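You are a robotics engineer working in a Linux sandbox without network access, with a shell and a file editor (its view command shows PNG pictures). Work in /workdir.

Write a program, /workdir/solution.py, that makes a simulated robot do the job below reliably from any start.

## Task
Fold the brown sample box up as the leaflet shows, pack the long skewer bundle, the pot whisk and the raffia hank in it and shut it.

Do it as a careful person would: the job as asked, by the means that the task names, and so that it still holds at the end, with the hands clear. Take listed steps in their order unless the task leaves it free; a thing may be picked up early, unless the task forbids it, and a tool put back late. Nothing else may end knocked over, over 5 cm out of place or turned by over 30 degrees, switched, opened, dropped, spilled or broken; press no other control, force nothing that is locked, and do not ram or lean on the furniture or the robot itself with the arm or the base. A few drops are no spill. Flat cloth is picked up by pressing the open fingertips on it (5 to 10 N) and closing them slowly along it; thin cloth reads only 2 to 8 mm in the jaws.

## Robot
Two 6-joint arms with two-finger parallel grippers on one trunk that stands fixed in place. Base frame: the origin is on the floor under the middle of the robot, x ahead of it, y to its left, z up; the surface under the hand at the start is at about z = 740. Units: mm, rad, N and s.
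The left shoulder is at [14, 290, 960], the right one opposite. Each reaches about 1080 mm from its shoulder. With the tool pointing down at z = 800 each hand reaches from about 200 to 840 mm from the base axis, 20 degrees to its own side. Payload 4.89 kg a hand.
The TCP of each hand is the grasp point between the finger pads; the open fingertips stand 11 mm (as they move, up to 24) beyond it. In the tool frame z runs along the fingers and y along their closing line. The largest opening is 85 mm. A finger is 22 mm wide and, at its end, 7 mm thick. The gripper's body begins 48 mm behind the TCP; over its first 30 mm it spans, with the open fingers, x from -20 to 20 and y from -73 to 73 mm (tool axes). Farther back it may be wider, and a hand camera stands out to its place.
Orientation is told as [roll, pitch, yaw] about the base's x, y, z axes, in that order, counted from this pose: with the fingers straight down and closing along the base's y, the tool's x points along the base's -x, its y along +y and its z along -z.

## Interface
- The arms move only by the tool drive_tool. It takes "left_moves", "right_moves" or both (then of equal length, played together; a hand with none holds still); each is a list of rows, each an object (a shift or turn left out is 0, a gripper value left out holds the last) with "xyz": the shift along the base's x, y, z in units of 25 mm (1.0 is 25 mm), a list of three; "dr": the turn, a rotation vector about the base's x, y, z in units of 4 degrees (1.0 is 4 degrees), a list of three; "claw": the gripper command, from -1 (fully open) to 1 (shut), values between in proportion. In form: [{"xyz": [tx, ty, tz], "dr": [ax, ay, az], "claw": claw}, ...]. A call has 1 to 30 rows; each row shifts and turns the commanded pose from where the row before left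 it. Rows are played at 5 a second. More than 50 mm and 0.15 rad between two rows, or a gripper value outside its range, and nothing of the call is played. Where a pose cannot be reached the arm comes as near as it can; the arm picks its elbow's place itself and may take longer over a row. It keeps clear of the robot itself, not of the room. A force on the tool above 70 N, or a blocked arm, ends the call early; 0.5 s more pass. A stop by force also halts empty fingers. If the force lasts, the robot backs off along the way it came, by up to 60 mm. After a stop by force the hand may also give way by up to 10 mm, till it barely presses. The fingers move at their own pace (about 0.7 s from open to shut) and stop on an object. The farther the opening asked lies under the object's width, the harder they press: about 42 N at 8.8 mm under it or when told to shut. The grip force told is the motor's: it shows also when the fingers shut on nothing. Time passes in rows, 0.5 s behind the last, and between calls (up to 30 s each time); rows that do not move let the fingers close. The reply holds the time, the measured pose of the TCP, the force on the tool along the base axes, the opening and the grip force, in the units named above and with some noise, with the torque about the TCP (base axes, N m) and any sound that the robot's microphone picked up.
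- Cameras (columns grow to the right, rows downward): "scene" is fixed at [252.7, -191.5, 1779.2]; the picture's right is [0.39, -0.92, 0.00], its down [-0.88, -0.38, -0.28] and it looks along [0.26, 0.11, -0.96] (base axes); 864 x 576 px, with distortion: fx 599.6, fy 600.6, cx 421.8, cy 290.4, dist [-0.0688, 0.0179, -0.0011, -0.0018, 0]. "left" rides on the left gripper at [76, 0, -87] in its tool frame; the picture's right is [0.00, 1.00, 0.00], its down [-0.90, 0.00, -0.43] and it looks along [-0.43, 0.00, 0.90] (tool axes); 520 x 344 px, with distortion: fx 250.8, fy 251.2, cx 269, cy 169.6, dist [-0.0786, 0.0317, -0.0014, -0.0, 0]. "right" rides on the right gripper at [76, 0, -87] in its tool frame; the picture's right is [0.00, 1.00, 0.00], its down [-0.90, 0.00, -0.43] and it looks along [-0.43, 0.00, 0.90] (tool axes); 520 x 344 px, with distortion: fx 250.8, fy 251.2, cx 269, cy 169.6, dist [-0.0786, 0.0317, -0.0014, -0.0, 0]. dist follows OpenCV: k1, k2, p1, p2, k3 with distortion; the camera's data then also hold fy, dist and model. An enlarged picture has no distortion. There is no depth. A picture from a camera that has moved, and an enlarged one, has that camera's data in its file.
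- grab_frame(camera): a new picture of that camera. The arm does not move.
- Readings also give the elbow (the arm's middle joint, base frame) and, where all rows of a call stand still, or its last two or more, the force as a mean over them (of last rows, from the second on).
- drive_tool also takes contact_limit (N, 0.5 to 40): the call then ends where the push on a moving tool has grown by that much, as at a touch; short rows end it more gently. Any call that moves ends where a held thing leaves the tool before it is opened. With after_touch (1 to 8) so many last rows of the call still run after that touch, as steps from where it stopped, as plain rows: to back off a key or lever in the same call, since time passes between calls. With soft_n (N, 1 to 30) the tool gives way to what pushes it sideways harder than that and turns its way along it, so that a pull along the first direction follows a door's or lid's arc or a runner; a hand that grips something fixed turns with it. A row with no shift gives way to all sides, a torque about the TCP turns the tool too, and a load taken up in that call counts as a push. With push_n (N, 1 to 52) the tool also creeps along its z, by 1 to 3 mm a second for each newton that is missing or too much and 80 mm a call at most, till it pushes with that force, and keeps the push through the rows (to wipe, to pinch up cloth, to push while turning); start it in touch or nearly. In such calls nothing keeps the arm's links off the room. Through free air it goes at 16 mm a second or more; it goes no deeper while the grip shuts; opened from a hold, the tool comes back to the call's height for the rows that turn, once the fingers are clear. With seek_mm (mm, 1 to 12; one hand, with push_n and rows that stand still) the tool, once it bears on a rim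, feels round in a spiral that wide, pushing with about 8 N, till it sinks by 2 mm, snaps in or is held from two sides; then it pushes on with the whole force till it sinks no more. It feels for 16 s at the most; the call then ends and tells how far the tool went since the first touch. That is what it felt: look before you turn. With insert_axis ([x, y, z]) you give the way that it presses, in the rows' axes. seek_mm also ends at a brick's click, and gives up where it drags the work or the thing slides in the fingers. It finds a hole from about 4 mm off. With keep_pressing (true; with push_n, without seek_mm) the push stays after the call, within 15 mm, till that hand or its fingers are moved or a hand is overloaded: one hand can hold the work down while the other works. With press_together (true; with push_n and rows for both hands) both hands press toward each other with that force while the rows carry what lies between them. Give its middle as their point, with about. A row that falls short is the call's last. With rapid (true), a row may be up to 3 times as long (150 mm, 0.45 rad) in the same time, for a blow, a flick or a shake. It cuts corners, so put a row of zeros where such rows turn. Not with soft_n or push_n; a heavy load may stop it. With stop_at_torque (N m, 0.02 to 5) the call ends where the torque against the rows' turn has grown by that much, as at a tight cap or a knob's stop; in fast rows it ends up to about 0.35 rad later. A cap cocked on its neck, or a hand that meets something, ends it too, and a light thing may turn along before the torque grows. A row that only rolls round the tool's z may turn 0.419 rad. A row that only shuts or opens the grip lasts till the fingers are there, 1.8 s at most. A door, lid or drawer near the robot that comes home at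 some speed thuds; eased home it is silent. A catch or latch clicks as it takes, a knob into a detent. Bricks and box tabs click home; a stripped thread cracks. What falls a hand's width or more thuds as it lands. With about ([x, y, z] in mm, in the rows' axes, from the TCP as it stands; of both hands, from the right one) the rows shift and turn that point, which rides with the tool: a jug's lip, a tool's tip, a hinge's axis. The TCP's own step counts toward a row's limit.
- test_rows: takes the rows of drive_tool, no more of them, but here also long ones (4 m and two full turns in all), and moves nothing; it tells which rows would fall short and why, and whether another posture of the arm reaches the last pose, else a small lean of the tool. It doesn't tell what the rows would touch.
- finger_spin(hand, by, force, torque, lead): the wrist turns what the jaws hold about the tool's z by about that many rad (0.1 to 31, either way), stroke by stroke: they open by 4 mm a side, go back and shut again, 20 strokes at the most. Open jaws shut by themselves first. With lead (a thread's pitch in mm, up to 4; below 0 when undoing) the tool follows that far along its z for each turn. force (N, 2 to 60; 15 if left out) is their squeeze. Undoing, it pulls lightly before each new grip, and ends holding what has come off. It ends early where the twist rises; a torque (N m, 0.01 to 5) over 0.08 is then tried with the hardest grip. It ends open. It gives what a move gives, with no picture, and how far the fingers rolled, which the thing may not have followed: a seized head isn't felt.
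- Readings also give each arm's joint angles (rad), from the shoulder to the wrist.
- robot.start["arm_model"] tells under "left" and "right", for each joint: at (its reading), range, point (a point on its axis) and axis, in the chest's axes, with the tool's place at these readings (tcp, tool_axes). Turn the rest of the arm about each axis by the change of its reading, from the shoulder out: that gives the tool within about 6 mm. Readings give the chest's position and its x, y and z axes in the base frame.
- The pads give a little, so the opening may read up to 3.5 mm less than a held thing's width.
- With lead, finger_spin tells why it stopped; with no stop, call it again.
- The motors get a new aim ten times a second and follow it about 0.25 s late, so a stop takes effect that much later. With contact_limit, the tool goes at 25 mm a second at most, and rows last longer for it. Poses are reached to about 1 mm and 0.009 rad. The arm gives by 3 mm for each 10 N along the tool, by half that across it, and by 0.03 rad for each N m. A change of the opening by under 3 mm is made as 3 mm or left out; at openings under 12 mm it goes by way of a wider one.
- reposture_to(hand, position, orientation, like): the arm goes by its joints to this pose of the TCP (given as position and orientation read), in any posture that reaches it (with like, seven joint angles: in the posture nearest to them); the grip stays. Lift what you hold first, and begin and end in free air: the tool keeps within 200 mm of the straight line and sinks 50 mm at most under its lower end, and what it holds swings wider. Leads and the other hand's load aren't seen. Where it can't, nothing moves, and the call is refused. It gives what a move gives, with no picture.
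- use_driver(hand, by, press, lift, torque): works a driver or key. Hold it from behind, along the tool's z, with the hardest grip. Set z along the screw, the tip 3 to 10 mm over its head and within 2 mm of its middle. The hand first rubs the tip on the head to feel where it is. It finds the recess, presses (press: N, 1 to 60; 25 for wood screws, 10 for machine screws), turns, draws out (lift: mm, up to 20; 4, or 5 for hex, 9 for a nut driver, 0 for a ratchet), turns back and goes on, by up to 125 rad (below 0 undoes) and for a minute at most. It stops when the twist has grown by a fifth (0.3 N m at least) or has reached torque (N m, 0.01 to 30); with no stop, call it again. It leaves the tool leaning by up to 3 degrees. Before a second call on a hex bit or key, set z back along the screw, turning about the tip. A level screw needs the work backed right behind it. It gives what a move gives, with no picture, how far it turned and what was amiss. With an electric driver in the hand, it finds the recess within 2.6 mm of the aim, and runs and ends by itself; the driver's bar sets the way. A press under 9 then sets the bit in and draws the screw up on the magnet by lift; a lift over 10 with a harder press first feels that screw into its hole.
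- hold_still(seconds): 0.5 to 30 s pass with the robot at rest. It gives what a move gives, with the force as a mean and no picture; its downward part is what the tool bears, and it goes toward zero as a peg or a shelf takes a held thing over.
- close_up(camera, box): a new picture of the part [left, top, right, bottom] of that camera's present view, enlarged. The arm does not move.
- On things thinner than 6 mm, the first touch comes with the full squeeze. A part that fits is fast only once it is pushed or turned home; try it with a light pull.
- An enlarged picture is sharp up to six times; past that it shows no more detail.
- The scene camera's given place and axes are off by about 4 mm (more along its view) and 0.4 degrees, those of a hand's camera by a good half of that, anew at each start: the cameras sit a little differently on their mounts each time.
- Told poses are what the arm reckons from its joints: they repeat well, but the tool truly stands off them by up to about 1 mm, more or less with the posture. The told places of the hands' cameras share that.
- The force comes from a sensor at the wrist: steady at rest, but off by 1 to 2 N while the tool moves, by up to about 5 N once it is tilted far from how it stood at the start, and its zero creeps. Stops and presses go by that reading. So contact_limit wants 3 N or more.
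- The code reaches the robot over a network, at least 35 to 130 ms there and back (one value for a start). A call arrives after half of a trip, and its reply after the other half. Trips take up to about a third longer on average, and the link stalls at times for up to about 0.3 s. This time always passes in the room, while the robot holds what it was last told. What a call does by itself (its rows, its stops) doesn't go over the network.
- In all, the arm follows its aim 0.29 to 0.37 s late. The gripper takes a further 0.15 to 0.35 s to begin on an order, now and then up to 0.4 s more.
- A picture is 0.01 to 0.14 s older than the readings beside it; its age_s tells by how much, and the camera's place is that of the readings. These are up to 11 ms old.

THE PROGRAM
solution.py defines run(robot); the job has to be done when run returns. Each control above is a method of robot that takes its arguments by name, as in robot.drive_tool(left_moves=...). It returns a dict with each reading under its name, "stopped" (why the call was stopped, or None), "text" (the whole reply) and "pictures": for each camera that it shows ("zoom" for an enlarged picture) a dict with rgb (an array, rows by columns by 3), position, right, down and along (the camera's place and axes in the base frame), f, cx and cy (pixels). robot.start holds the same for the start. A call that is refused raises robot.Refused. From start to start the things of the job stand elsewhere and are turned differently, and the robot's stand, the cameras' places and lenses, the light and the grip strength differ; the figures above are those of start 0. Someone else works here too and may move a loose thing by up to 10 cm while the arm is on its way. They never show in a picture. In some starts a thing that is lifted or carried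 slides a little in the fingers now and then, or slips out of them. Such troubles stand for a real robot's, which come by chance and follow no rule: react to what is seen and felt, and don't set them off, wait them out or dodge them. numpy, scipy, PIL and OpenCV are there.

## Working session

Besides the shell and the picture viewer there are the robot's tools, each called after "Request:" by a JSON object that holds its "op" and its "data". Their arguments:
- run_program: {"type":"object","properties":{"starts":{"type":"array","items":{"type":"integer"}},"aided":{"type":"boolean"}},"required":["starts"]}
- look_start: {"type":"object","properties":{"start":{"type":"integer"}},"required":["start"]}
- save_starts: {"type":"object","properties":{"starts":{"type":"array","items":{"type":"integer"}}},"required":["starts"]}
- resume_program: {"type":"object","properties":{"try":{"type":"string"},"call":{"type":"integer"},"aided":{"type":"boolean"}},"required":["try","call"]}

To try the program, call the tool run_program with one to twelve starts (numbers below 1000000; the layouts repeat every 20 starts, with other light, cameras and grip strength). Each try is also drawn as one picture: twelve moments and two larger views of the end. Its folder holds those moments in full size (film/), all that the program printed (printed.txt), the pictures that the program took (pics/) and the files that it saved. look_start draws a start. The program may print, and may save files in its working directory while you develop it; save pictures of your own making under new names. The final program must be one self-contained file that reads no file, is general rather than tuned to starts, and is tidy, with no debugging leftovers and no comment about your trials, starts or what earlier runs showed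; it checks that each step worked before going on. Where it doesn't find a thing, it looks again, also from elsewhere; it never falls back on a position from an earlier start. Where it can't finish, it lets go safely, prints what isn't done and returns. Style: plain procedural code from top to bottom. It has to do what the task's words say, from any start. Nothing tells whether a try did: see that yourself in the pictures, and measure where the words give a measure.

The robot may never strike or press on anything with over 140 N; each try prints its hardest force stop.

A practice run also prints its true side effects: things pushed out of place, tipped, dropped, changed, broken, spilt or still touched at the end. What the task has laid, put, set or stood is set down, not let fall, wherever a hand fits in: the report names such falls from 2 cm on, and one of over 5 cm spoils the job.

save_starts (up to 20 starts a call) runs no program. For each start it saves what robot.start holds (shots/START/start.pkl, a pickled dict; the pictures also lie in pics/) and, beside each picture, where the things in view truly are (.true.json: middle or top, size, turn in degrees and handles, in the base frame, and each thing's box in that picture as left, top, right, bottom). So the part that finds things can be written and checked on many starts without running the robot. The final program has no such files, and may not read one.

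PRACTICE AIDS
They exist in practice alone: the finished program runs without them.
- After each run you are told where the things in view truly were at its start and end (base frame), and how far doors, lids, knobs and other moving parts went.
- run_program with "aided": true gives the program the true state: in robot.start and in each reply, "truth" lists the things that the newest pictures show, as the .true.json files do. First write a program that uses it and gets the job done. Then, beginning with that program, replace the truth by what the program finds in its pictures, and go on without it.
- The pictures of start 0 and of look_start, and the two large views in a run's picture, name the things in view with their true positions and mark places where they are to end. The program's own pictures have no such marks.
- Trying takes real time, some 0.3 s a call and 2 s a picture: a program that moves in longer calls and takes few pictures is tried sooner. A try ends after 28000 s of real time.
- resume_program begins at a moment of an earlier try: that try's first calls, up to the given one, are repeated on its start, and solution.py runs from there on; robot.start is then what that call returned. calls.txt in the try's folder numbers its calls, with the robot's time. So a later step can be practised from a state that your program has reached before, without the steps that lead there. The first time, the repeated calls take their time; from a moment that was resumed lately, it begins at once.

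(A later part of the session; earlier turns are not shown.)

```bash
cd /workdir; cat src/b_see.py
```

```text
# ---------------------------------------------------------------- seeing the box

TABLE_COLOUR = np.array([86, 110, 138], np.float32)


def snap(camera):
    """A picture without distortion or colour cast, with its warmth: card is above 0 and the blue table below."""
    picture = state['robot'].grab_frame(camera=camera)['pictures'][camera]
    lens = np.array([[picture['f'], 0, picture['cx']], [0, picture.get('fy', picture['f']), picture['cy']], [0, 0, 1]])
    rgb = cv2.undistort(picture['rgb'].astype(np.float32), lens, np.array(picture.get('dist', np.zeros(5))))
    table = rgb[..., 2] > 1.1 * rgb[..., 0] + 3
    if table.mean() > 0.1:
        state['gain'][camera] = TABLE_COLOUR / np.median(rgb[table], axis=0)
    rgb *= state['gain'][camera]
    red, _, blue = cv2.split(cv2.GaussianBlur(rgb, (0, 0), 0.7))
    warmth = (red - blue) / (red + blue + 20)
    return {'camera': camera, 'rgb': rgb, 'lens': lens, 'position': np.array(picture['position']),
            'axes': np.column_stack([picture['right'], picture['down'], picture['along']]),
            'warmth': warmth, 'excess': red - blue, 'card': (warmth > 0.11) * 1. - (warmth < -0.07)}


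def project(view, points, mount=None):
    """Where points appear in a view. The mount is how the camera sits off its told place: shift and turn."""
    mount = state['mount'][view['camera']] if mount is None else mount
    seen = ((points - view['position']) @ view['axes'] - mount[:3]) @ cv2.Rodrigues(np.radians(mount[3:]))[0]
    seen = seen @ view['lens'].T
    return seen[..., :2] / np.maximum(seen[..., 2:], 1)


def sample(image, pixels):
    if not pixels.size:
        return np.zeros(pixels.shape[:-1])
    pixels = pixels.astype(np.float32)
    return cv2.remap(image.astype(np.float32), pixels[..., 0], pixels[..., 1], cv2.INTER_LINEAR)


def from_above(view, image, xs, ys, height=0.):
    """An image of a view laid on a level grid, with rows along x and columns along y."""
    x, y = np.meshgrid(xs, ys, indexing='ij')
    return sample(image, project(view, np.dstack([x, y, np.full(x.shape, TABLE + height)])))


def paint(shapes, size):
    """A mask of the convex hulls of the shapes."""
    mask = np.zeros(size, np.uint8)
    for shape in shapes:
        cv2.fillConvexPoly(mask, cv2.convexHull(np.rint(np.clip(shape, -5000, 5000) * 16).astype(np.int32)), 1, shift=4)
    return mask


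def agreement(views, pose):
    """How much card, less how much table, the views show where the box would be in that pose."""
    slabs = placed_slabs(pose)
    return sum(view['card'][paint([project(view, slab) for slab in slabs], view['card'].shape) > 0].sum()
               for view in views)


def outline_points(view, pose):
    """Points on the box's outline in a view: their panels, places on the flat blank, pixels and outward normals."""
    shapes = [project(view, slab) for slab in placed_slabs(pose)]
    found = []
    for (name, slab), shape in zip(SLABS, shapes):
        hull = cv2.convexHull(shape.astype(np.float32), returnPoints=False).ravel()
        for a, b in zip(hull, np.roll(hull, -1)):
            edge = shape[b] - shape[a]
            count = min(int(np.linalg.norm(edge) / 4), 80)
            found += [(name, slab[a] + (slab[b] - slab[a]) * (i + 0.5) / count, unit((edge[1], -edge[0])))
                      for i in range(count)]
    names, points, normals = (np.array(column) for column in zip(*found))
    pixels = project(view, carry_points(names, points, pose))
    free = 1 - paint(shapes, view['card'].shape)
    keep = sample(free, pixels[:, None] + normals[:, None] * np.array([2., 3.5, 5])[:, None]).min(1) > 0.9
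    return names[keep], points[keep], pixels[keep], normals[keep]


def carry_points(names, points, pose):
    placed = np.empty_like(points)
    for name, (turn, shift) in panel_frames(pose).items():
        placed[names == name] = points[names == name] @ turn.T + shift
    return placed


def find_edges(view, pose, span):
    """Match the outline to the nearest change from card to table within span pixels of it."""
    names, points, pixels, normals = outline_points(view, pose)
    steps = np.arange(-span - 3, span + 3.1, 0.5)
    lines = pixels[:, None] + normals[:, None] * steps[:, None]
    warmth, excess = sample(view['warmth'], lines), sample(view['excess'], lines)
    inner, outer = warmth[:, :-12], warmth[:, 12:]
    drop = (excess[:, 4:-8] - excess[:, 8:-4]) * ((inner > 0.08) & (outer < -0.04))
    best = (drop * (1 - np.abs(steps[6:-6]) / (2 * span))).argmax(1)
    rows = np.arange(len(best))
    window = excess[rows[:, None], best[:, None] + np.arange(13)]
    share = (window - window[:, -1:]) / np.maximum(window[:, :1] - window[:, -1:], 1)
    offset = steps[best] + 0.5 * (np.clip(share, -0.2, 1.2).sum(1) - 0.5)
    keep = drop[rows, best] > 8
    return names[keep], points[keep], (pixels + normals * offset[:, None])[keep], normals[keep]


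def misses(view, edges, pose, mount=None):
    names, points, pixels, normals = edges
    return ((project(view, carry_points(names, points, pose), mount) - pixels) * normals).sum(1)


def fit(views, pose, spans=(12, 6, 3), panels=(), camera=None):
    """Fit the box's place, those panels' angles and that camera's mount to the outline in the views.

    Returns the pose and the share of its outline in view that matches.
    """
    keys = ['x', 'y', 'yaw', *panels]
    expected = np.array([pose[key] for key in keys] + [0.] * (6 if camera else 0))
    doubt = np.array([100, 100, 30] + [10] * len(panels) + ([4, 4, 4, 0.3, 0.3, 0.3] if camera else []))
    values = expected
    for span in spans:
        matches = [find_edges(view, pose, span) for view in views]

        def residuals(values):
            trial = dict(pose, **dict(zip(keys, values)))
            gaps = np.concatenate([misses(view, edges, trial, values[-6:] if camera else None)
                                   for view, edges in zip(views, matches)])
            softened = np.sign(gaps) * np.sqrt(np.log1p((gaps * 5 / span) ** 2))
            return np.concatenate([softened / 3, (values - expected) / doubt])

        values = least_squares(residuals, values, x_scale=doubt, ftol=1e-4).x
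        pose = dict(pose, **dict(zip(keys, values)))
        if camera:
            state['mount'][camera] = values[-6:]
    right = wrong = 0
    for view in views:
        _, _, pixels, normals = outline_points(view, pose)
        inner, outer = sample(view['warmth'], pixels[:, None] + normals[:, None] * np.array([[-2.5], [2.5]])).T
        right += ((inner > 0.08) & (outer < -0.04)).sum()
        wrong += ((inner < -0.07) | (outer > 0.11)).sum()
    return pose, right / max(80, right + wrong)


def search(views, pose, turn):
    """Where the box lies, turned by at most that much from the pose: the best match of the table that it would hide."""
    cell, half = 4, 72
    xs, ys = np.arange(-100, 1100, cell), np.arange(-650, 850, cell)
    card = np.clip(sum(from_above(view, view['card'], xs, ys, CARD) for view in views), -1, 1)
    eye = views[0]['position']
    best = (-np.inf, None)
    for yaw in pose['yaw'] + np.arange(-turn, turn, 3):
        rays = [slab - eye for slab in placed_slabs(dict(pose, yaw=yaw))]
        hidden = [eye + ray * (TABLE + CARD - eye[2]) / ray[:, 2:] - at(0, 0, 0, pose) for ray in rays]
        inside = paint([shape[:, 1::-1] / cell + half for shape in hidden], (2 * half + 1, 2 * half + 1))
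        ring = cv2.dilate(inside, np.ones((9, 9), np.uint8)) - inside
        shape = (inside / inside.sum() - ring / ring.sum()).astype(np.float32)
        _, score, _, (column, row) = cv2.minMaxLoc(cv2.matchTemplate(card, shape, cv2.TM_CCORR))
        if score > best[0]:
            best = (score, dict(pose, x=xs[row + half], y=ys[column + half], yaw=wrap(yaw)))
    return best[1]


def camera_at(place, camera_heading, opening=85.):
    """The upright pose that puts a hand's camera there."""
    axes = upright(camera_heading)
    return place - axes @ np.array([76, 0, -87]), axes, opening


def locate(views, guesses=({},)):
    """Bring the box up to date from the views, trying each guess at its angles. Returns whether it was found."""
    def settle(pose):
        for spans in ((12, 6), (6, 3, 3)):
            pose = max((dict(pose, **guess) for guess in guesses), key=lambda trial: agreement(views, trial))
            pose, share = fit(views, pose, spans, [name for name in PANELS if name in guesses[0]])
        return share, pose

    share, pose = settle(box)
    if share < 0.9:
        share, pose = max((share, pose), settle(search(views, search(views, box, 60), 15)), key=lambda pair: pair[0])
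    if share > 0.7:
        box.update(pose)
    return share > 0.7


def look(hand, v=0, guesses=({},), back=110):
    """Look at the part of the box around v from that far toward the hand's own side, and from elsewhere if need be."""
    for u, height in ((0, 380), (-50, 460), (40, 520)):
        goal = camera_at(at(u, v + back * SIDE[hand], height), heading(along(0, back * SIDE[hand])))
        move(hand, *way_over(hand, goal))
        if locate([snap(hand)], guesses):
            return
    raise Trouble('the box cannot be made out')


def watch(hand, guesses=({},)):
    """Check on the box from where the hand is, and from elsewhere if it cannot be made out."""
    if not locate([snap(hand)]):
        look(hand, 0, guesses, 300)
```

```bash
cd /workdir; cat src/c_stage.py; cat src/f_run.py
```

```text
# ---------------------------------------------------------------- laying the blank square

PIVOT = (0, 56)  # the blank turns in the least room about this point
CELL = 4
MAP_X, MAP_Y = np.arange(100, 1000, CELL), np.arange(-600, 760, CELL)
# A shut fingertip's place in a corner of the blank's outline, and the way out of that corner.
FRONT_CORNER, BACK_NOTCH = np.array([(121.5, -122), (9, -9)]), np.array([(136.8, 118.5), (17, 9)])
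CAGES = [(FRONT_CORNER, BACK_NOTCH * (-1, 1)), (FRONT_CORNER * (-1, 1), BACK_NOTCH), (BACK_NOTCH, BACK_NOTCH * (-1, 1))]


def high_pose(hand):
    return camera_at(np.array([470, 100 + 340 * SIDE[hand], TABLE + 560]), 90 * SIDE[hand])


def survey():
    """Find the blank, and from its look on three sides of each hand work out how that hand's camera sits."""
    for _ in range(3):
        travel({hand: high_pose(hand) for hand in SIDE})
        views = {hand: [snap(hand)] for hand in SIDE}
        for hand, side in SIDE.items():
            for x, y, camera_heading in ((330, 100 + 60 * side, 180), (450, 100 - 110 * side, -90 * side)):
                travel({hand: camera_at(np.array([x, y, TABLE + 400]), camera_heading)})
                views[hand].append(snap(hand))
            travel({hand: high_pose(hand)})
        rough = search(views['left'] + views['right'], box, 180)
        fits = [fit(views[hand], rough, (12, 8, 5, 3, 3), camera=hand) for hand in SIDE]
        if min(share for _, share in fits) > 0.6:
            box.update(fits[0][0])
            return map_room(views['left'] + views['right'])
    raise Trouble('the flat box cannot be found')


def map_room(views):
    """For each place on the table, how far it is to the nearest thing other than the blank.

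    The open air between the table's front edge and the robot counts as free.
    """
    blue = sum(from_above(view, view['warmth'] < -0.11, MAP_X, MAP_Y) for view in views) > 0.5
    blank = paint([(slab[:, 1::-1] - (MAP_Y[0], MAP_X[0])) / CELL for slab in placed_slabs(box)], blue.shape)
    free = cv2.morphologyEx(blue | cv2.dilate(blank, np.ones((3, 3))), cv2.MORPH_CLOSE, np.ones((3, 3)))
    off_table = (free[:, np.abs(MAP_Y - 200) < 300].mean(1) < 0.65) & (MAP_X < 450)
    free[MAP_X < MAP_X[off_table].max(initial=0) + 24] = 1
    free[MAP_X < 175] = 0
    return cv2.distanceTransform(free, cv2.DIST_L2, 5) * CELL


def room_at(room, point):
    return room[np.abs(MAP_X - point[0]).argmin(), np.abs(MAP_Y - point[1]).argmin()]


def feel_table(hand):
    """Touch the blank, and from then on count that hand's heights from the table as felt."""
    axes = upright(180)
    travel({hand: tip(at(0, 0, 25), axes)})
    if not move(hand, tip(at(0, 0, -20), axes), step=2, contact_limit=4):
        raise Trouble('the table cannot be felt')
    state['rise'][hand] += CARD - height_of(hand)
    state[hand] = measured(hand)
    travel({hand: high_pose(hand)})


def berth(spot, yaw):
    """The blank's pose with its pivot on the spot; when nearly square, no nearer than the arms can work."""
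    offset = rot(UP, yaw) @ np.array([*PIVOT, 0])
    x = np.interp(abs(wrap(yaw)), (10, 35), (max(spot[0], 470), spot[0]))
    return dict(box, x=x - offset[0], y=spot[1] - offset[1], yaw=yaw)


def choose_cage(room):
    """The two corners that the hands can best get at, with their cameras' sides, and how far they can turn."""
    options = []
    for cage in CAGES:
        corners = dict(zip(SIDE, sorted(cage, key=lambda corner: -at(*corner[0], 0)[1])))
        line = heading(at(*corners['left'][0], 0) - at(*corners['right'][0], 0)) - 90
        turn = np.clip(wrap(-box['yaw']), -75 - line, 28 - line)
        clearance = min(room_at(room, at(*corner.sum(0), 0)) for corner in cage)
        if -84 < line < 33 and clearance > 20:
            sides = {hand: 1 if abs(wrap(box['yaw'] + turn / 2 - 185 + 30 * SIDE[hand])) < 90 else -1 for hand in SIDE}
            cost = abs(wrap(box['yaw'] + turn)) + 0.1 * abs(line + 25) - 0.2 * min(clearance, 60)
            options.append((cost, corners, sides, turn))
    if not options:
        raise Trouble('there is no room for the fingers beside the flat box')
    return min(options, key=lambda option: option[0])[1:]


def skim(hand, point):
    """The point at a height where a fingertip pushes the card's edge. Near its foot an arm is too stiff to rub."""
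    return point + UP * np.interp(np.hypot(point[0] - 60, point[1] - 420 * SIDE[hand]), (330, 380), (0.9, 0.1))


def turn_blank(room, spot):
    """Take the blank between two shut fingertips and turn it on the spot as far toward square as they can."""
    corners, sides, turn = choose_cage(room)

    def cage(out, z=0, pose=box):
        return {hand: tip(skim(hand, at(*(corner[0] + out * corner[1]), z, pose)), orient((sides[hand], 0), pose=pose))
                for hand, corner in corners.items()}

    def play(cages, **options):
        return drive({hand: [poses[hand] for poses in cages] for hand in SIDE}, **options)

    before = at(0, 0, 0)
    travel(cage(1, 200))
    if not locate([snap(hand) for hand in SIDE]) or np.linalg.norm(at(0, 0, 0) - before) > 10:
        return
    play([cage(1, 12)], step=30)
    if not play([cage(1)], step=2, contact_limit=25) and max(height_of(hand) for hand in SIDE) < 2:
        stroke = [berth(spot, box['yaw'] + angle) for angle in np.linspace(0, turn, int(abs(turn) / 6) + 2)]
        cages = [cage(0)] + [cage(0, 0, pose) for pose in stroke] + [cage(0.5, 2, stroke[-1])]
        if not play(cages, step=4, turn=2.5, contact_limit=25):
            box.update(stroke[-1])
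    drive({hand: [shifted(hand, UP * 15), shifted(hand, UP * 200)] for hand in SIDE})


def drag_box(shift):
    """Press on the card that lies flat and slide it along. The fingertips slip on it by a sixth of their way."""
    hand, v = ('left', 180) if box['on lid'] else ('right', 0)
    start, axes = at(0, v, 0) - shift / 10, upright(90 * SIDE[hand])
    travel({hand: tip(start + UP * 15, axes)})
    move(hand, tip(start - UP * 3, axes), step=2.5, contact_limit=25)
    if height_of(hand) > 1.5:
        move(hand, shifted(hand, shift * 1.18), step=10)
        box.update(x=box['x'] + shift[0], y=box['y'] + shift[1])
    move(hand, shifted(hand, UP * 20), step=6)


def lay_square():
    """Bring the blank to open table, with its length straight ahead and its lid to the left."""
    room = survey()
    for hand in SIDE:
        feel_table(hand)
    x, y = np.meshgrid(MAP_X, MAP_Y, indexing='ij')
    merit = np.minimum(room, 255) - 0.1 * np.hypot(x - 520, y - 206) - 1000 * ((x > 520) | (np.abs(y - 230) > 70))
    spot = x.flat[merit.argmax()], y.flat[merit.argmax()]
    for _ in range(14):
        shift = at(*PIVOT, 0, berth(spot, box['yaw'])) - at(*PIVOT, 0)
        square = abs(wrap(box['yaw'])) < 3
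        if np.linalg.norm(shift) > (10 if square else 30):
            drag_box(shift)
        elif not square:
            turn_blank(room, spot)
        else:
            state['berth'] = at(0, 0, 0)
            return
        travel({hand: high_pose(hand) for hand in SIDE})
        if not locate([snap(hand) for hand in SIDE]):
            room = survey()
    raise Trouble('the flat box cannot be laid square')


# ---------------------------------------------------------------- the job

STEPS = (
    ('lay the flat box square', lay_square),
    ('fold up the far side', fold_side, 1),
    ('fold up the near side', fold_side, -1),
    ('turn in the front ears', fold_ears, 'right', 'front'),
    ('fold and lock the front wall', fold_front),
    ('turn in the back ears', fold_ears, 'left', 'back'),
    ('get under the lid', lift_edge),
    ('raise the back wall', raise_back),
    ('fold the far wing', fold_wing, 'left', 1),
    ('fold the near wing', fold_wing, 'right', -1),
    ('fold the flap', fold_flap),
    ('stand the box on its base', stand_up),
    ('pack the goods', pack),
    ('shut the lid', shut_lid),
)


def begin(robot):
    state.update(robot=robot, reply=robot.start, clicks=0, rise=dict.fromkeys(SIDE, 0.),
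                 mount=dict.fromkeys(SIDE, np.zeros(6)), gain=dict.fromkeys(SIDE, 1.))
    box.update(dict.fromkeys([*PANELS, 'on lid', 'x', 'y', 'yaw'], 0.))
    for hand in SIDE:
        state[hand] = (None, None, min(85., float(reading(hand, 'opening'))))
        state[hand] = measured(hand)


def withdraw():
    """Set down and let go of whatever is held, and take both hands up out of the work."""
    for hand in SIDE:
        try:
            opening = float(reading(hand, 'opening'))
            if opening > 1.5 and reading(hand, 'finger_force') > 10:
                if opening > 12:
                    move(hand, shifted(hand, UP * (5 - height_of(hand))), step=4, contact_limit=6)
                move(hand, *[shifted(hand, 0, min(85., opening + 10))] * 5)
            move(hand, shifted(hand, UP * max(30, 230 - height_of(hand))), step=12)
        except (Trouble, state['robot'].Refused) as trouble:
            print(f'The {hand} hand was stopped on its way up: {trouble}')
        state[hand] = measured(hand)


def attempt(what, step, *arguments):
    """Do a step, and begin it afresh if it goes wrong. Returns whether it is done."""
    for _ in range(3):
        try:
            step(*arguments)
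            return True
        except (Trouble, state['robot'].Refused) as trouble:
            print(f'Could not {what}: {trouble}')
            withdraw()
    return False


def run(robot):
    begin(robot)
    for index, step in enumerate(STEPS):
        if not attempt(*step):
            print('Not done: ' + '; '.join(what for what, *_ in STEPS[index:]) + '.')
            return
    print('The box is folded, packed and shut.')
```

```bash
cd /workdir; cat src/d_fold.py
```

```text
# ---------------------------------------------------------------- folding

def hover(hand, pose, guesses=({},)):
    """Take a hand to a pose that depends on where the box is, and follow up if the other hand sees it elsewhere.

    While the box has a berth, it is drawn back there if it has strayed.
    """
    def strayed():
        return state['berth'] is not None and np.linalg.norm(state['berth'] - at(0, 0, 0)) > 35

    for _ in range(5):
        if strayed():
            travel({either: aside(either) for either in SIDE})
            drag_box(state['berth'] - at(0, 0, 0))
        goal = pose()
        travel({hand: goal, OTHER[hand]: aside(OTHER[hand])})
        watch(OTHER[hand], guesses)
        if np.linalg.norm(pose()[0] - goal[0]) < 10 and not strayed():
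            return
    raise Trouble('the box does not lie still')


def resting(point, axes):
    """The pose of a shut, leaning hand whose fingertips' lowest corner is level with the point."""
    return tip(point + UP * (10.5 * abs(axes[2, 0]) + 6 * abs(axes[2, 1])), axes)


def keep_pressing(hand, force):
    """Press down until the hand is next moved. A loaded arm tends forward, so it draws back a little as it presses."""
    rows = [{}] * 4 + [{'xyz': [-force / 2400, 0, 0]}] * 4 + [{}] * 3
    state['reply'] = state['robot'].drive_tool(**{hand + '_moves': rows}, push_n=force, insert_axis=[0, 0, -1],
                                               keep_pressing=True)
    state[hand] = measured(hand)
    if reading(hand, 'contact_force')[2] < force / 2:
        raise Trouble('the box cannot be held down')


def hold_down(hand, u, v, force, guesses=({},)):
    """Pin the card to the table there, leaning away from the other hand."""
    def pose(z=50):
        camera = (-1, 0) if box['on lid'] and hand == 'right' else own_side(hand)
        return resting(at(u, v, z), orient(camera, (0, 28 * SIDE[hand])))

    hover(hand, pose, guesses)
    move(hand, pose(CARD), step=5, contact_limit=8)
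    if height_of(hand) > 14:
        raise Trouble('something is in the way of the holding hand')
    keep_pressing(hand, force)


def let_go(hand):
    move(hand, shifted(hand, UP * 30), step=6)
    state[hand] = measured(hand)


def pad_poses(crease, away, camera):
    """Poses for the pad of the open hand's outer finger, by its way inward from a crease and its height."""
    axes = orient(camera, 5 * np.array(away))
    outer = np.sign(axes[:, 1] @ along(*away))

    def pad(inward, z, opening=70.):
        return tip(at(*(crease - inward * np.array(away)), z), axes, opening, y=outer * opening / 2)
    return pad


def prise(hand, pad, length, angle):
    """Push on the edge of a flat panel and take it up in an arc, so that it stays off the table."""
    def edge(a, push):
        return pad(push - length * cos(a), length * sin(a) - 1.5)

    travel({hand: pad(-length - 7, 8)})
    unloaded = reading(hand, 'contact_force')
    move(hand, edge(0, -6), edge(0, 11), step=3)
    felt = (unloaded - reading(hand, 'contact_force')) @ unit(pad(1, 0)[0] - pad(0, 0)[0])
    push = 11 + np.clip((20 - felt) / 1.8, -4, 4)
    move(hand, *[edge(a, push) for a in np.linspace(0, angle, 6)], step=3)
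    move(hand, edge(angle - 8, 2), edge(angle / 2, -5), pad(-length - 7, 6), step=6)


def fold_over(hand, pad, length, radius, top, press, dwell):
    """Get the pad under a raised panel, fold it over to the top angle and keep it there for dwell rows."""
    def edge(a, push, below):
        return pad(push - length * cos(a), max(1, length * sin(a) - 1.5 - below))

    def face(a, push=0):
        return pad(-radius * cos(a) - (1.5 - push) * sin(a), 1.5 + radius * sin(a) - (1.5 - push) * cos(a), 30.)

    move(hand, edge(0, -3, 0), edge(0, 8, 0), *[edge(a, 8, 4.5) for a in np.linspace(12, 45, 5)],
         edge(60, 6, 6), edge(75, 6, 6), step=4)
    arc = np.linspace(90, top, int((top - 90) / 15) + 2)
    move(hand, face(80, 3), *[face(a, np.interp(a, (top - 30, top), (3, press))) for a in arc],
         *[face(top, press)] * dwell, step=5)
    move(hand, *[face(a) for a in arc[::-1]], face(55, -3), pad(-length * cos(55) - 6, length + 15, 30.), step=12)


def fold_up(hand, name, crease, length, least, passes, guesses, back=110):
    """Fold a panel until it stays up by the least angle. Card springs back, so each pass (top angle, press, dwell)
    goes well beyond it."""
    away = PANELS[name][2]
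    passes = list(passes)
    look(hand, crease[1], guesses, back)
    for _ in range(4):
        if box[name] >= least:
            break
        pad = pad_poses(crease, away, own_side(hand) if away[0] else (-1, 0))
        if box[name] < 55:
            prise(hand, pad, length, 45)
        else:
            travel({hand: pad(-length - 7, 6)})
        if box[name] > least - 15 and len(passes) > 1:
            passes.pop(0)
        fold_over(hand, pad, length, 0.79 * length, *passes[0])
        look(hand, crease[1], guesses, back)
    if box[name] < least:
        raise Trouble(f'the {name} does not stay up')
    let_go(OTHER[hand])


def fold_side(sign):
    end = END[sign]
    guesses = [{f'{end} side': a, f'{end} front ear': ears, f'{end} back ear': ears}
               for a in range(0, 110, 5) for ears in (0, -20, -40) if a > 60 or not ears]
    hold_down('right', -45 * sign, -8, 42, guesses)
    fold_up('left', f'{end} side', (111.5 * sign, 0), 38.3, 84, [(162, 12, 12), (162, 12, 3)], guesses)


def fold_ear(hand, sign, which):
    """Sweep an ear round with the inner finger, and pinch it to its wall so that it stays turned in."""
    name = f'{END[sign]} {which} ear'
    facing = PANELS[name][2][1]
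    for _ in range(3):
        if box[name] > 45:
            break
        axes = orient(own_side(hand))
        inner = np.sign(axes[:, 1] @ along(-sign, 0))

        def pad(inward, behind, opening, z=13):
            return tip(at(sign * (111.5 - inward), facing * (65.8 - behind), z), axes, opening, y=inner * opening / 2)

        travel({hand: pad(-42, 4, 16)})
        move(hand, pad(-34, -16, 20), pad(-20, -30, 34), pad(-6, -33, 46), pad(10, -30, 50), pad(22, -20, 40),
             pad(26, -8, 33), pad(26, 0, 31), step=7)
        move(hand, pad(25, 10, 27), pad(20, 22, 22), pad(12, 26, 14), pad(5.5, 26, 7), step=3)
        move(hand, pad(14, 26, 16), pad(22, 20, 24), pad(26, 8, 28), pad(26, -8, 31), pad(26, -18, 34), step=5)
        move(hand, pad(26, -18, 34, 55), step=10)
        look(hand, 60 * facing, [{name: a} for a in (90, 30, 0, -20, -40)])
    if box[name] < 45:
        raise Trouble(f'the {name} does not stay in')
    box[name] = 90.


def fold_ears(hand, which):
    hold_down(OTHER[hand], 0, 18 - 36 * SIDE[hand], 25)
    look(hand)
    for sign in END:
        fold_ear(hand, sign, which)
    let_go(OTHER[hand])


def roll_front():
    """Lift the front wall upright and bend its top in, after which both stay half folded."""
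    pad = pad_poses((0, -69), (0, -1), (-1, 0))

    def ramp(v, z, lean, opening=70.):
        return tip(at(0, v, z), orient((-1, 0), (0, -lean)), opening, y=-opening / 2)

    def arc(a, lean, opening=70.):
        return ramp(-69 - 68 * cos(a), 1.5 + 68 * sin(a), lean, opening)

    def over(a, radius=31):
        return pad(1.5 + radius * sin(a) - 1.5 * cos(a), 39.7 + radius * cos(a) + 1.5 * sin(a), 30.)

    travel({'right': ramp(-164, 14, 44)})
    move('right', ramp(-162, 6, 44), ramp(-145, 6, 44), arc(10, 44), arc(25, 44), step=5)
    move('right', arc(40, 40), arc(55, 32, 60), arc(70, 24, 50), arc(85, 14, 40), arc(100, 5, 30), step=7)
    move('right', *[over(a) for a in (40, 65, 90, 105)], *[over(120)] * 22, step=4)
    move('right', over(90), over(60, 33), over(30, 40), pad(-25, 95, 30.), step=10)


def tuck_front():
    """With one finger on the front wall, swing the inner wall down with the other till its tabs find the slots."""
    def span(outer, inner):
        gap = np.subtract(inner, outer)
        opening = np.linalg.norm(gap)
        return tip(at(-61, *outer), orient((-1, 0), (0, -heading(gap))), opening, y=-opening / 2)

    def squeeze(v, z, lean, opening, asked):
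        return *tip(at(-61, v, z), orient((-1, 0), (0, lean)), opening, y=opening / 2)[:2], asked

    travel({'right': span((-140, 60), (-110, 89))})
    move('right', span((-135, 34), (-105, 65)), step=20)
    move('right', span((-100, 35), (-69, 65)), span((-71, 32), (-41, 60.5)), span((-70.5, 31), (-35, 52.5)),
         span((-70, 28), (-30.5, 38.2)), span((-70, 23), (-32, 26)), span((-70, 16), (-37, 16)),
         span((-70, 10), (-45, 10)), step=3, turn=5)
    if reading('right', 'opening') < 31:  # any wider, and the wall has slipped edgewise between the fingers
        for stage in ((-44, 6, 0, 28, 28), (-46, 5, 8, 27, 27), (-55, 5, 12, 22, 0), (-61, 6, 12, 16, 0),
                      (-62, 8, 6, 12, 0), (-62, 9, 0, 10, 0)):
            move('right', *[squeeze(*stage)] * 2, step=3)
        if reading('right', 'opening') > 10:  # the creases give way to a weak grip only slowly
            move('right', *[squeeze(-64, 9, 0, 10, 0)] * 25)
        move('right', *[squeeze(-62, -7, 0, 10, 0)] * 2, step=3)
    move('right', *[shifted('right', 0, float(reading('right', 'opening')) + 20)] * 3)
    move('right', shifted('right', UP * 65), step=10)


def press_front():
    """Press the front wall's top down, which drives the tabs home."""
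    axes = orient((-1, 0))
    travel({'right': tip(at(-20, -64, 50), axes)})
    move('right', *[tip(at(-20, -64, 27.5), axes)] * 3, step=2)
    move('right', tip(at(-20, -64, 60), axes), step=8)


def fold_front():
    """Raise the front wall and roll it over the ears. It is locked when both tabs have been heard to click."""
    names = 'front wall', 'wall top', 'inner wall'
    guesses = [dict(zip(names, (wall, top, inner))) for wall in (90, 52, 0, 15, 30, 42, 62, 72)
               for top in (56, 0, 20, 40) for inner in (0, 30, 65) if top > 20 or not inner]
    hold_down('left', 0, 54, 42, guesses)
    look('right', -40, guesses, 220)
    pressed = False
    for _ in range(12):
        wall, top = box['front wall'], box['wall top'] + box['inner wall']
        pressed = wall >= 78 and not pressed
        if wall < 78:
            state['clicks'] = 0
        if pressed:
            press_front()
        elif wall + top < 10:
            prise('right', pad_poses((0, -107.2), (0, -1), (-1, 0)), 43.3, 55)
        elif wall < 35 or top < 38:
            roll_front()
        else:
            tuck_front()
        look('right', -40, guesses, 220 if wall + top < 10 else 20)
        if box['front wall'] >= 78:
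            box.update(dict.fromkeys(names, 90.))
            look('right', -40, back=20)
            if pressed and state['clicks'] >= 2:
                return let_go('left')
    raise Trouble('the front wall is not locked')


def lid_point(wall, lid, radius):
    """The v and z of a point that far out on the lid, with the back wall and the lid at those angles."""
    return (69 + 38.2 * cos(wall) + radius * cos(wall + lid), 1.5 + 38.2 * sin(wall) + radius * sin(wall + lid))


def lift_edge():
    """Bend the lid's far edge up a little, so that a finger can get under it."""
    state['berth'][1] = min(state['berth'][1], 145)  # farther left, the arms would meet over the lid
    hold_down('right', 0, 128, 42)
    for _ in range(4):
        look('left', 235, [{'flap': a} for a in range(0, 45, 5)], 160)
        if box['flap'] > 17:
            return let_go('right')
        prise('left', pad_poses((0, 235), (0, 1), (-1, 0)), 30, 45)
    raise Trouble("the lid's edge does not stay up")


def scoop_lid():
    """Slide the pad under the lid's edge like a ramp, and carry the lid up till the back wall stands upright."""
    def ramp(wall, radius, lid=0., lowest=6):
        v, z = lid_point(wall, lid, radius)
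        return tip(at(0, v, max(z, lowest)), orient((-1, 0), (0, np.interp(wall, (50, 90), (44, 26)))), 70., y=35)

    low = max(0, box['back wall'] - 10)
    arc = [ramp(a, np.interp(a, (0, 30), (148, 118)), min(a / 3, 10)) for a in np.linspace(low, 90, 10)]
    travel({'left': ramp(low, 177, lowest=14)})
    move('left', ramp(low, 175), arc[0], step=5)
    move('left', *arc[1:], *[arc[-1]] * 8, ramp(70, 118), ramp(50, 118), ramp(30, 125), ramp(28, 175), step=10)


def raise_back():
    """Fold the back wall upright. It springs half way back until the shut lid holds it."""
    guesses = [{'back wall': a, 'lid': 0} for a in range(0, 70, 4)]
    hold_down('right', 0, -18, 25, guesses)
    for _ in range(4):
        look('left', 150, guesses)
        if box['back wall'] > 34:
            return let_go('right')
        scoop_lid()
    raise Trouble('the back wall does not come up')


POSTURES = [{'back wall': wall, 'on lid': side} for wall in range(26, 54, 4) for side in (0, 1)]


def lay_on_lid():
    """Press the lid down to the table. The box rocks back with it and stays so, its back wall still folded."""
    def pose(wall):
        return tip(at(0, *lid_point(wall, 0, 80)) + UP * 3, orient((-1, 0)))

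    for _ in range(4):
        look('left', 100, POSTURES, 200)
        if box['on lid']:
            return
        hover('left', lambda: pose(box['back wall'] + 15), POSTURES)
        move('left', *[pose(a) for a in np.linspace(box['back wall'] + 5, 0, 6)], step=5, contact_limit=8)
        move('left', *[pose(a) for a in np.linspace(10, box['back wall'] + 15, 4)], step=12)
    raise Trouble('the lid does not lie down')


def fold_wing(hand, sign):
    """Turn a wing a little past square, so that it will pass inside the side wall."""
    name = f'{END[sign]} wing'
    lay_on_lid()
    hold_down(OTHER[hand], -62 * sign, 175 - 20 * SIDE[hand], 42)
    fold_up(hand, name, (107 * sign, 181), 30, 91, [(164, 3, 15), (168, 5, 15)],
            [{name: a} for a in range(0, 110, 5)], 150 - 40 * SIDE[hand])


def fold_flap():
    """Leave the flap short of square, so that its spring later holds the lid shut."""
    lay_on_lid()
    hold_down('right', -38, 143, 42)
    fold_up('left', 'flap', (14, 235), 30, 71, [(138, 1.5, 15), (143, 1.5, 15), (148, 1.5, 15)],
            [{'flap': a} for a in range(0, 110, 5)], -90)


def stand_up():
    """Lift the lid by its flap till the box stands on its base again."""
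    def grip(wall, beyond, opening):
        v, z = lid_point(wall, 0, 128)
        slope = wall + min(box['flap'], 80)
        axes = orient((-1, 0), (0, 90 - slope + wall / 8))
        return tip(at(0, v + beyond * cos(slope), z + beyond * sin(slope)), axes, opening)

    for _ in range(4):
        look('left', 100, POSTURES, 200)
        if not box['on lid']:
            return
        hover('left', lambda: grip(0, 45, 40.), POSTURES)
        move('left', grip(0, 12, 40.), *[grip(0, 12, 0.)] * 6, step=8)
        top = box['back wall'] + 2 if reading('left', 'opening') > 1.5 else 0
        move('left', *[grip(a, 12, 0.) for a in np.linspace(0, top, 6)], step=8)
        move('left', grip(top, 12, 30.), grip(top, 14, 30.), grip(top, 50, 30.), step=8)
    raise Trouble('the box does not stand up')
```

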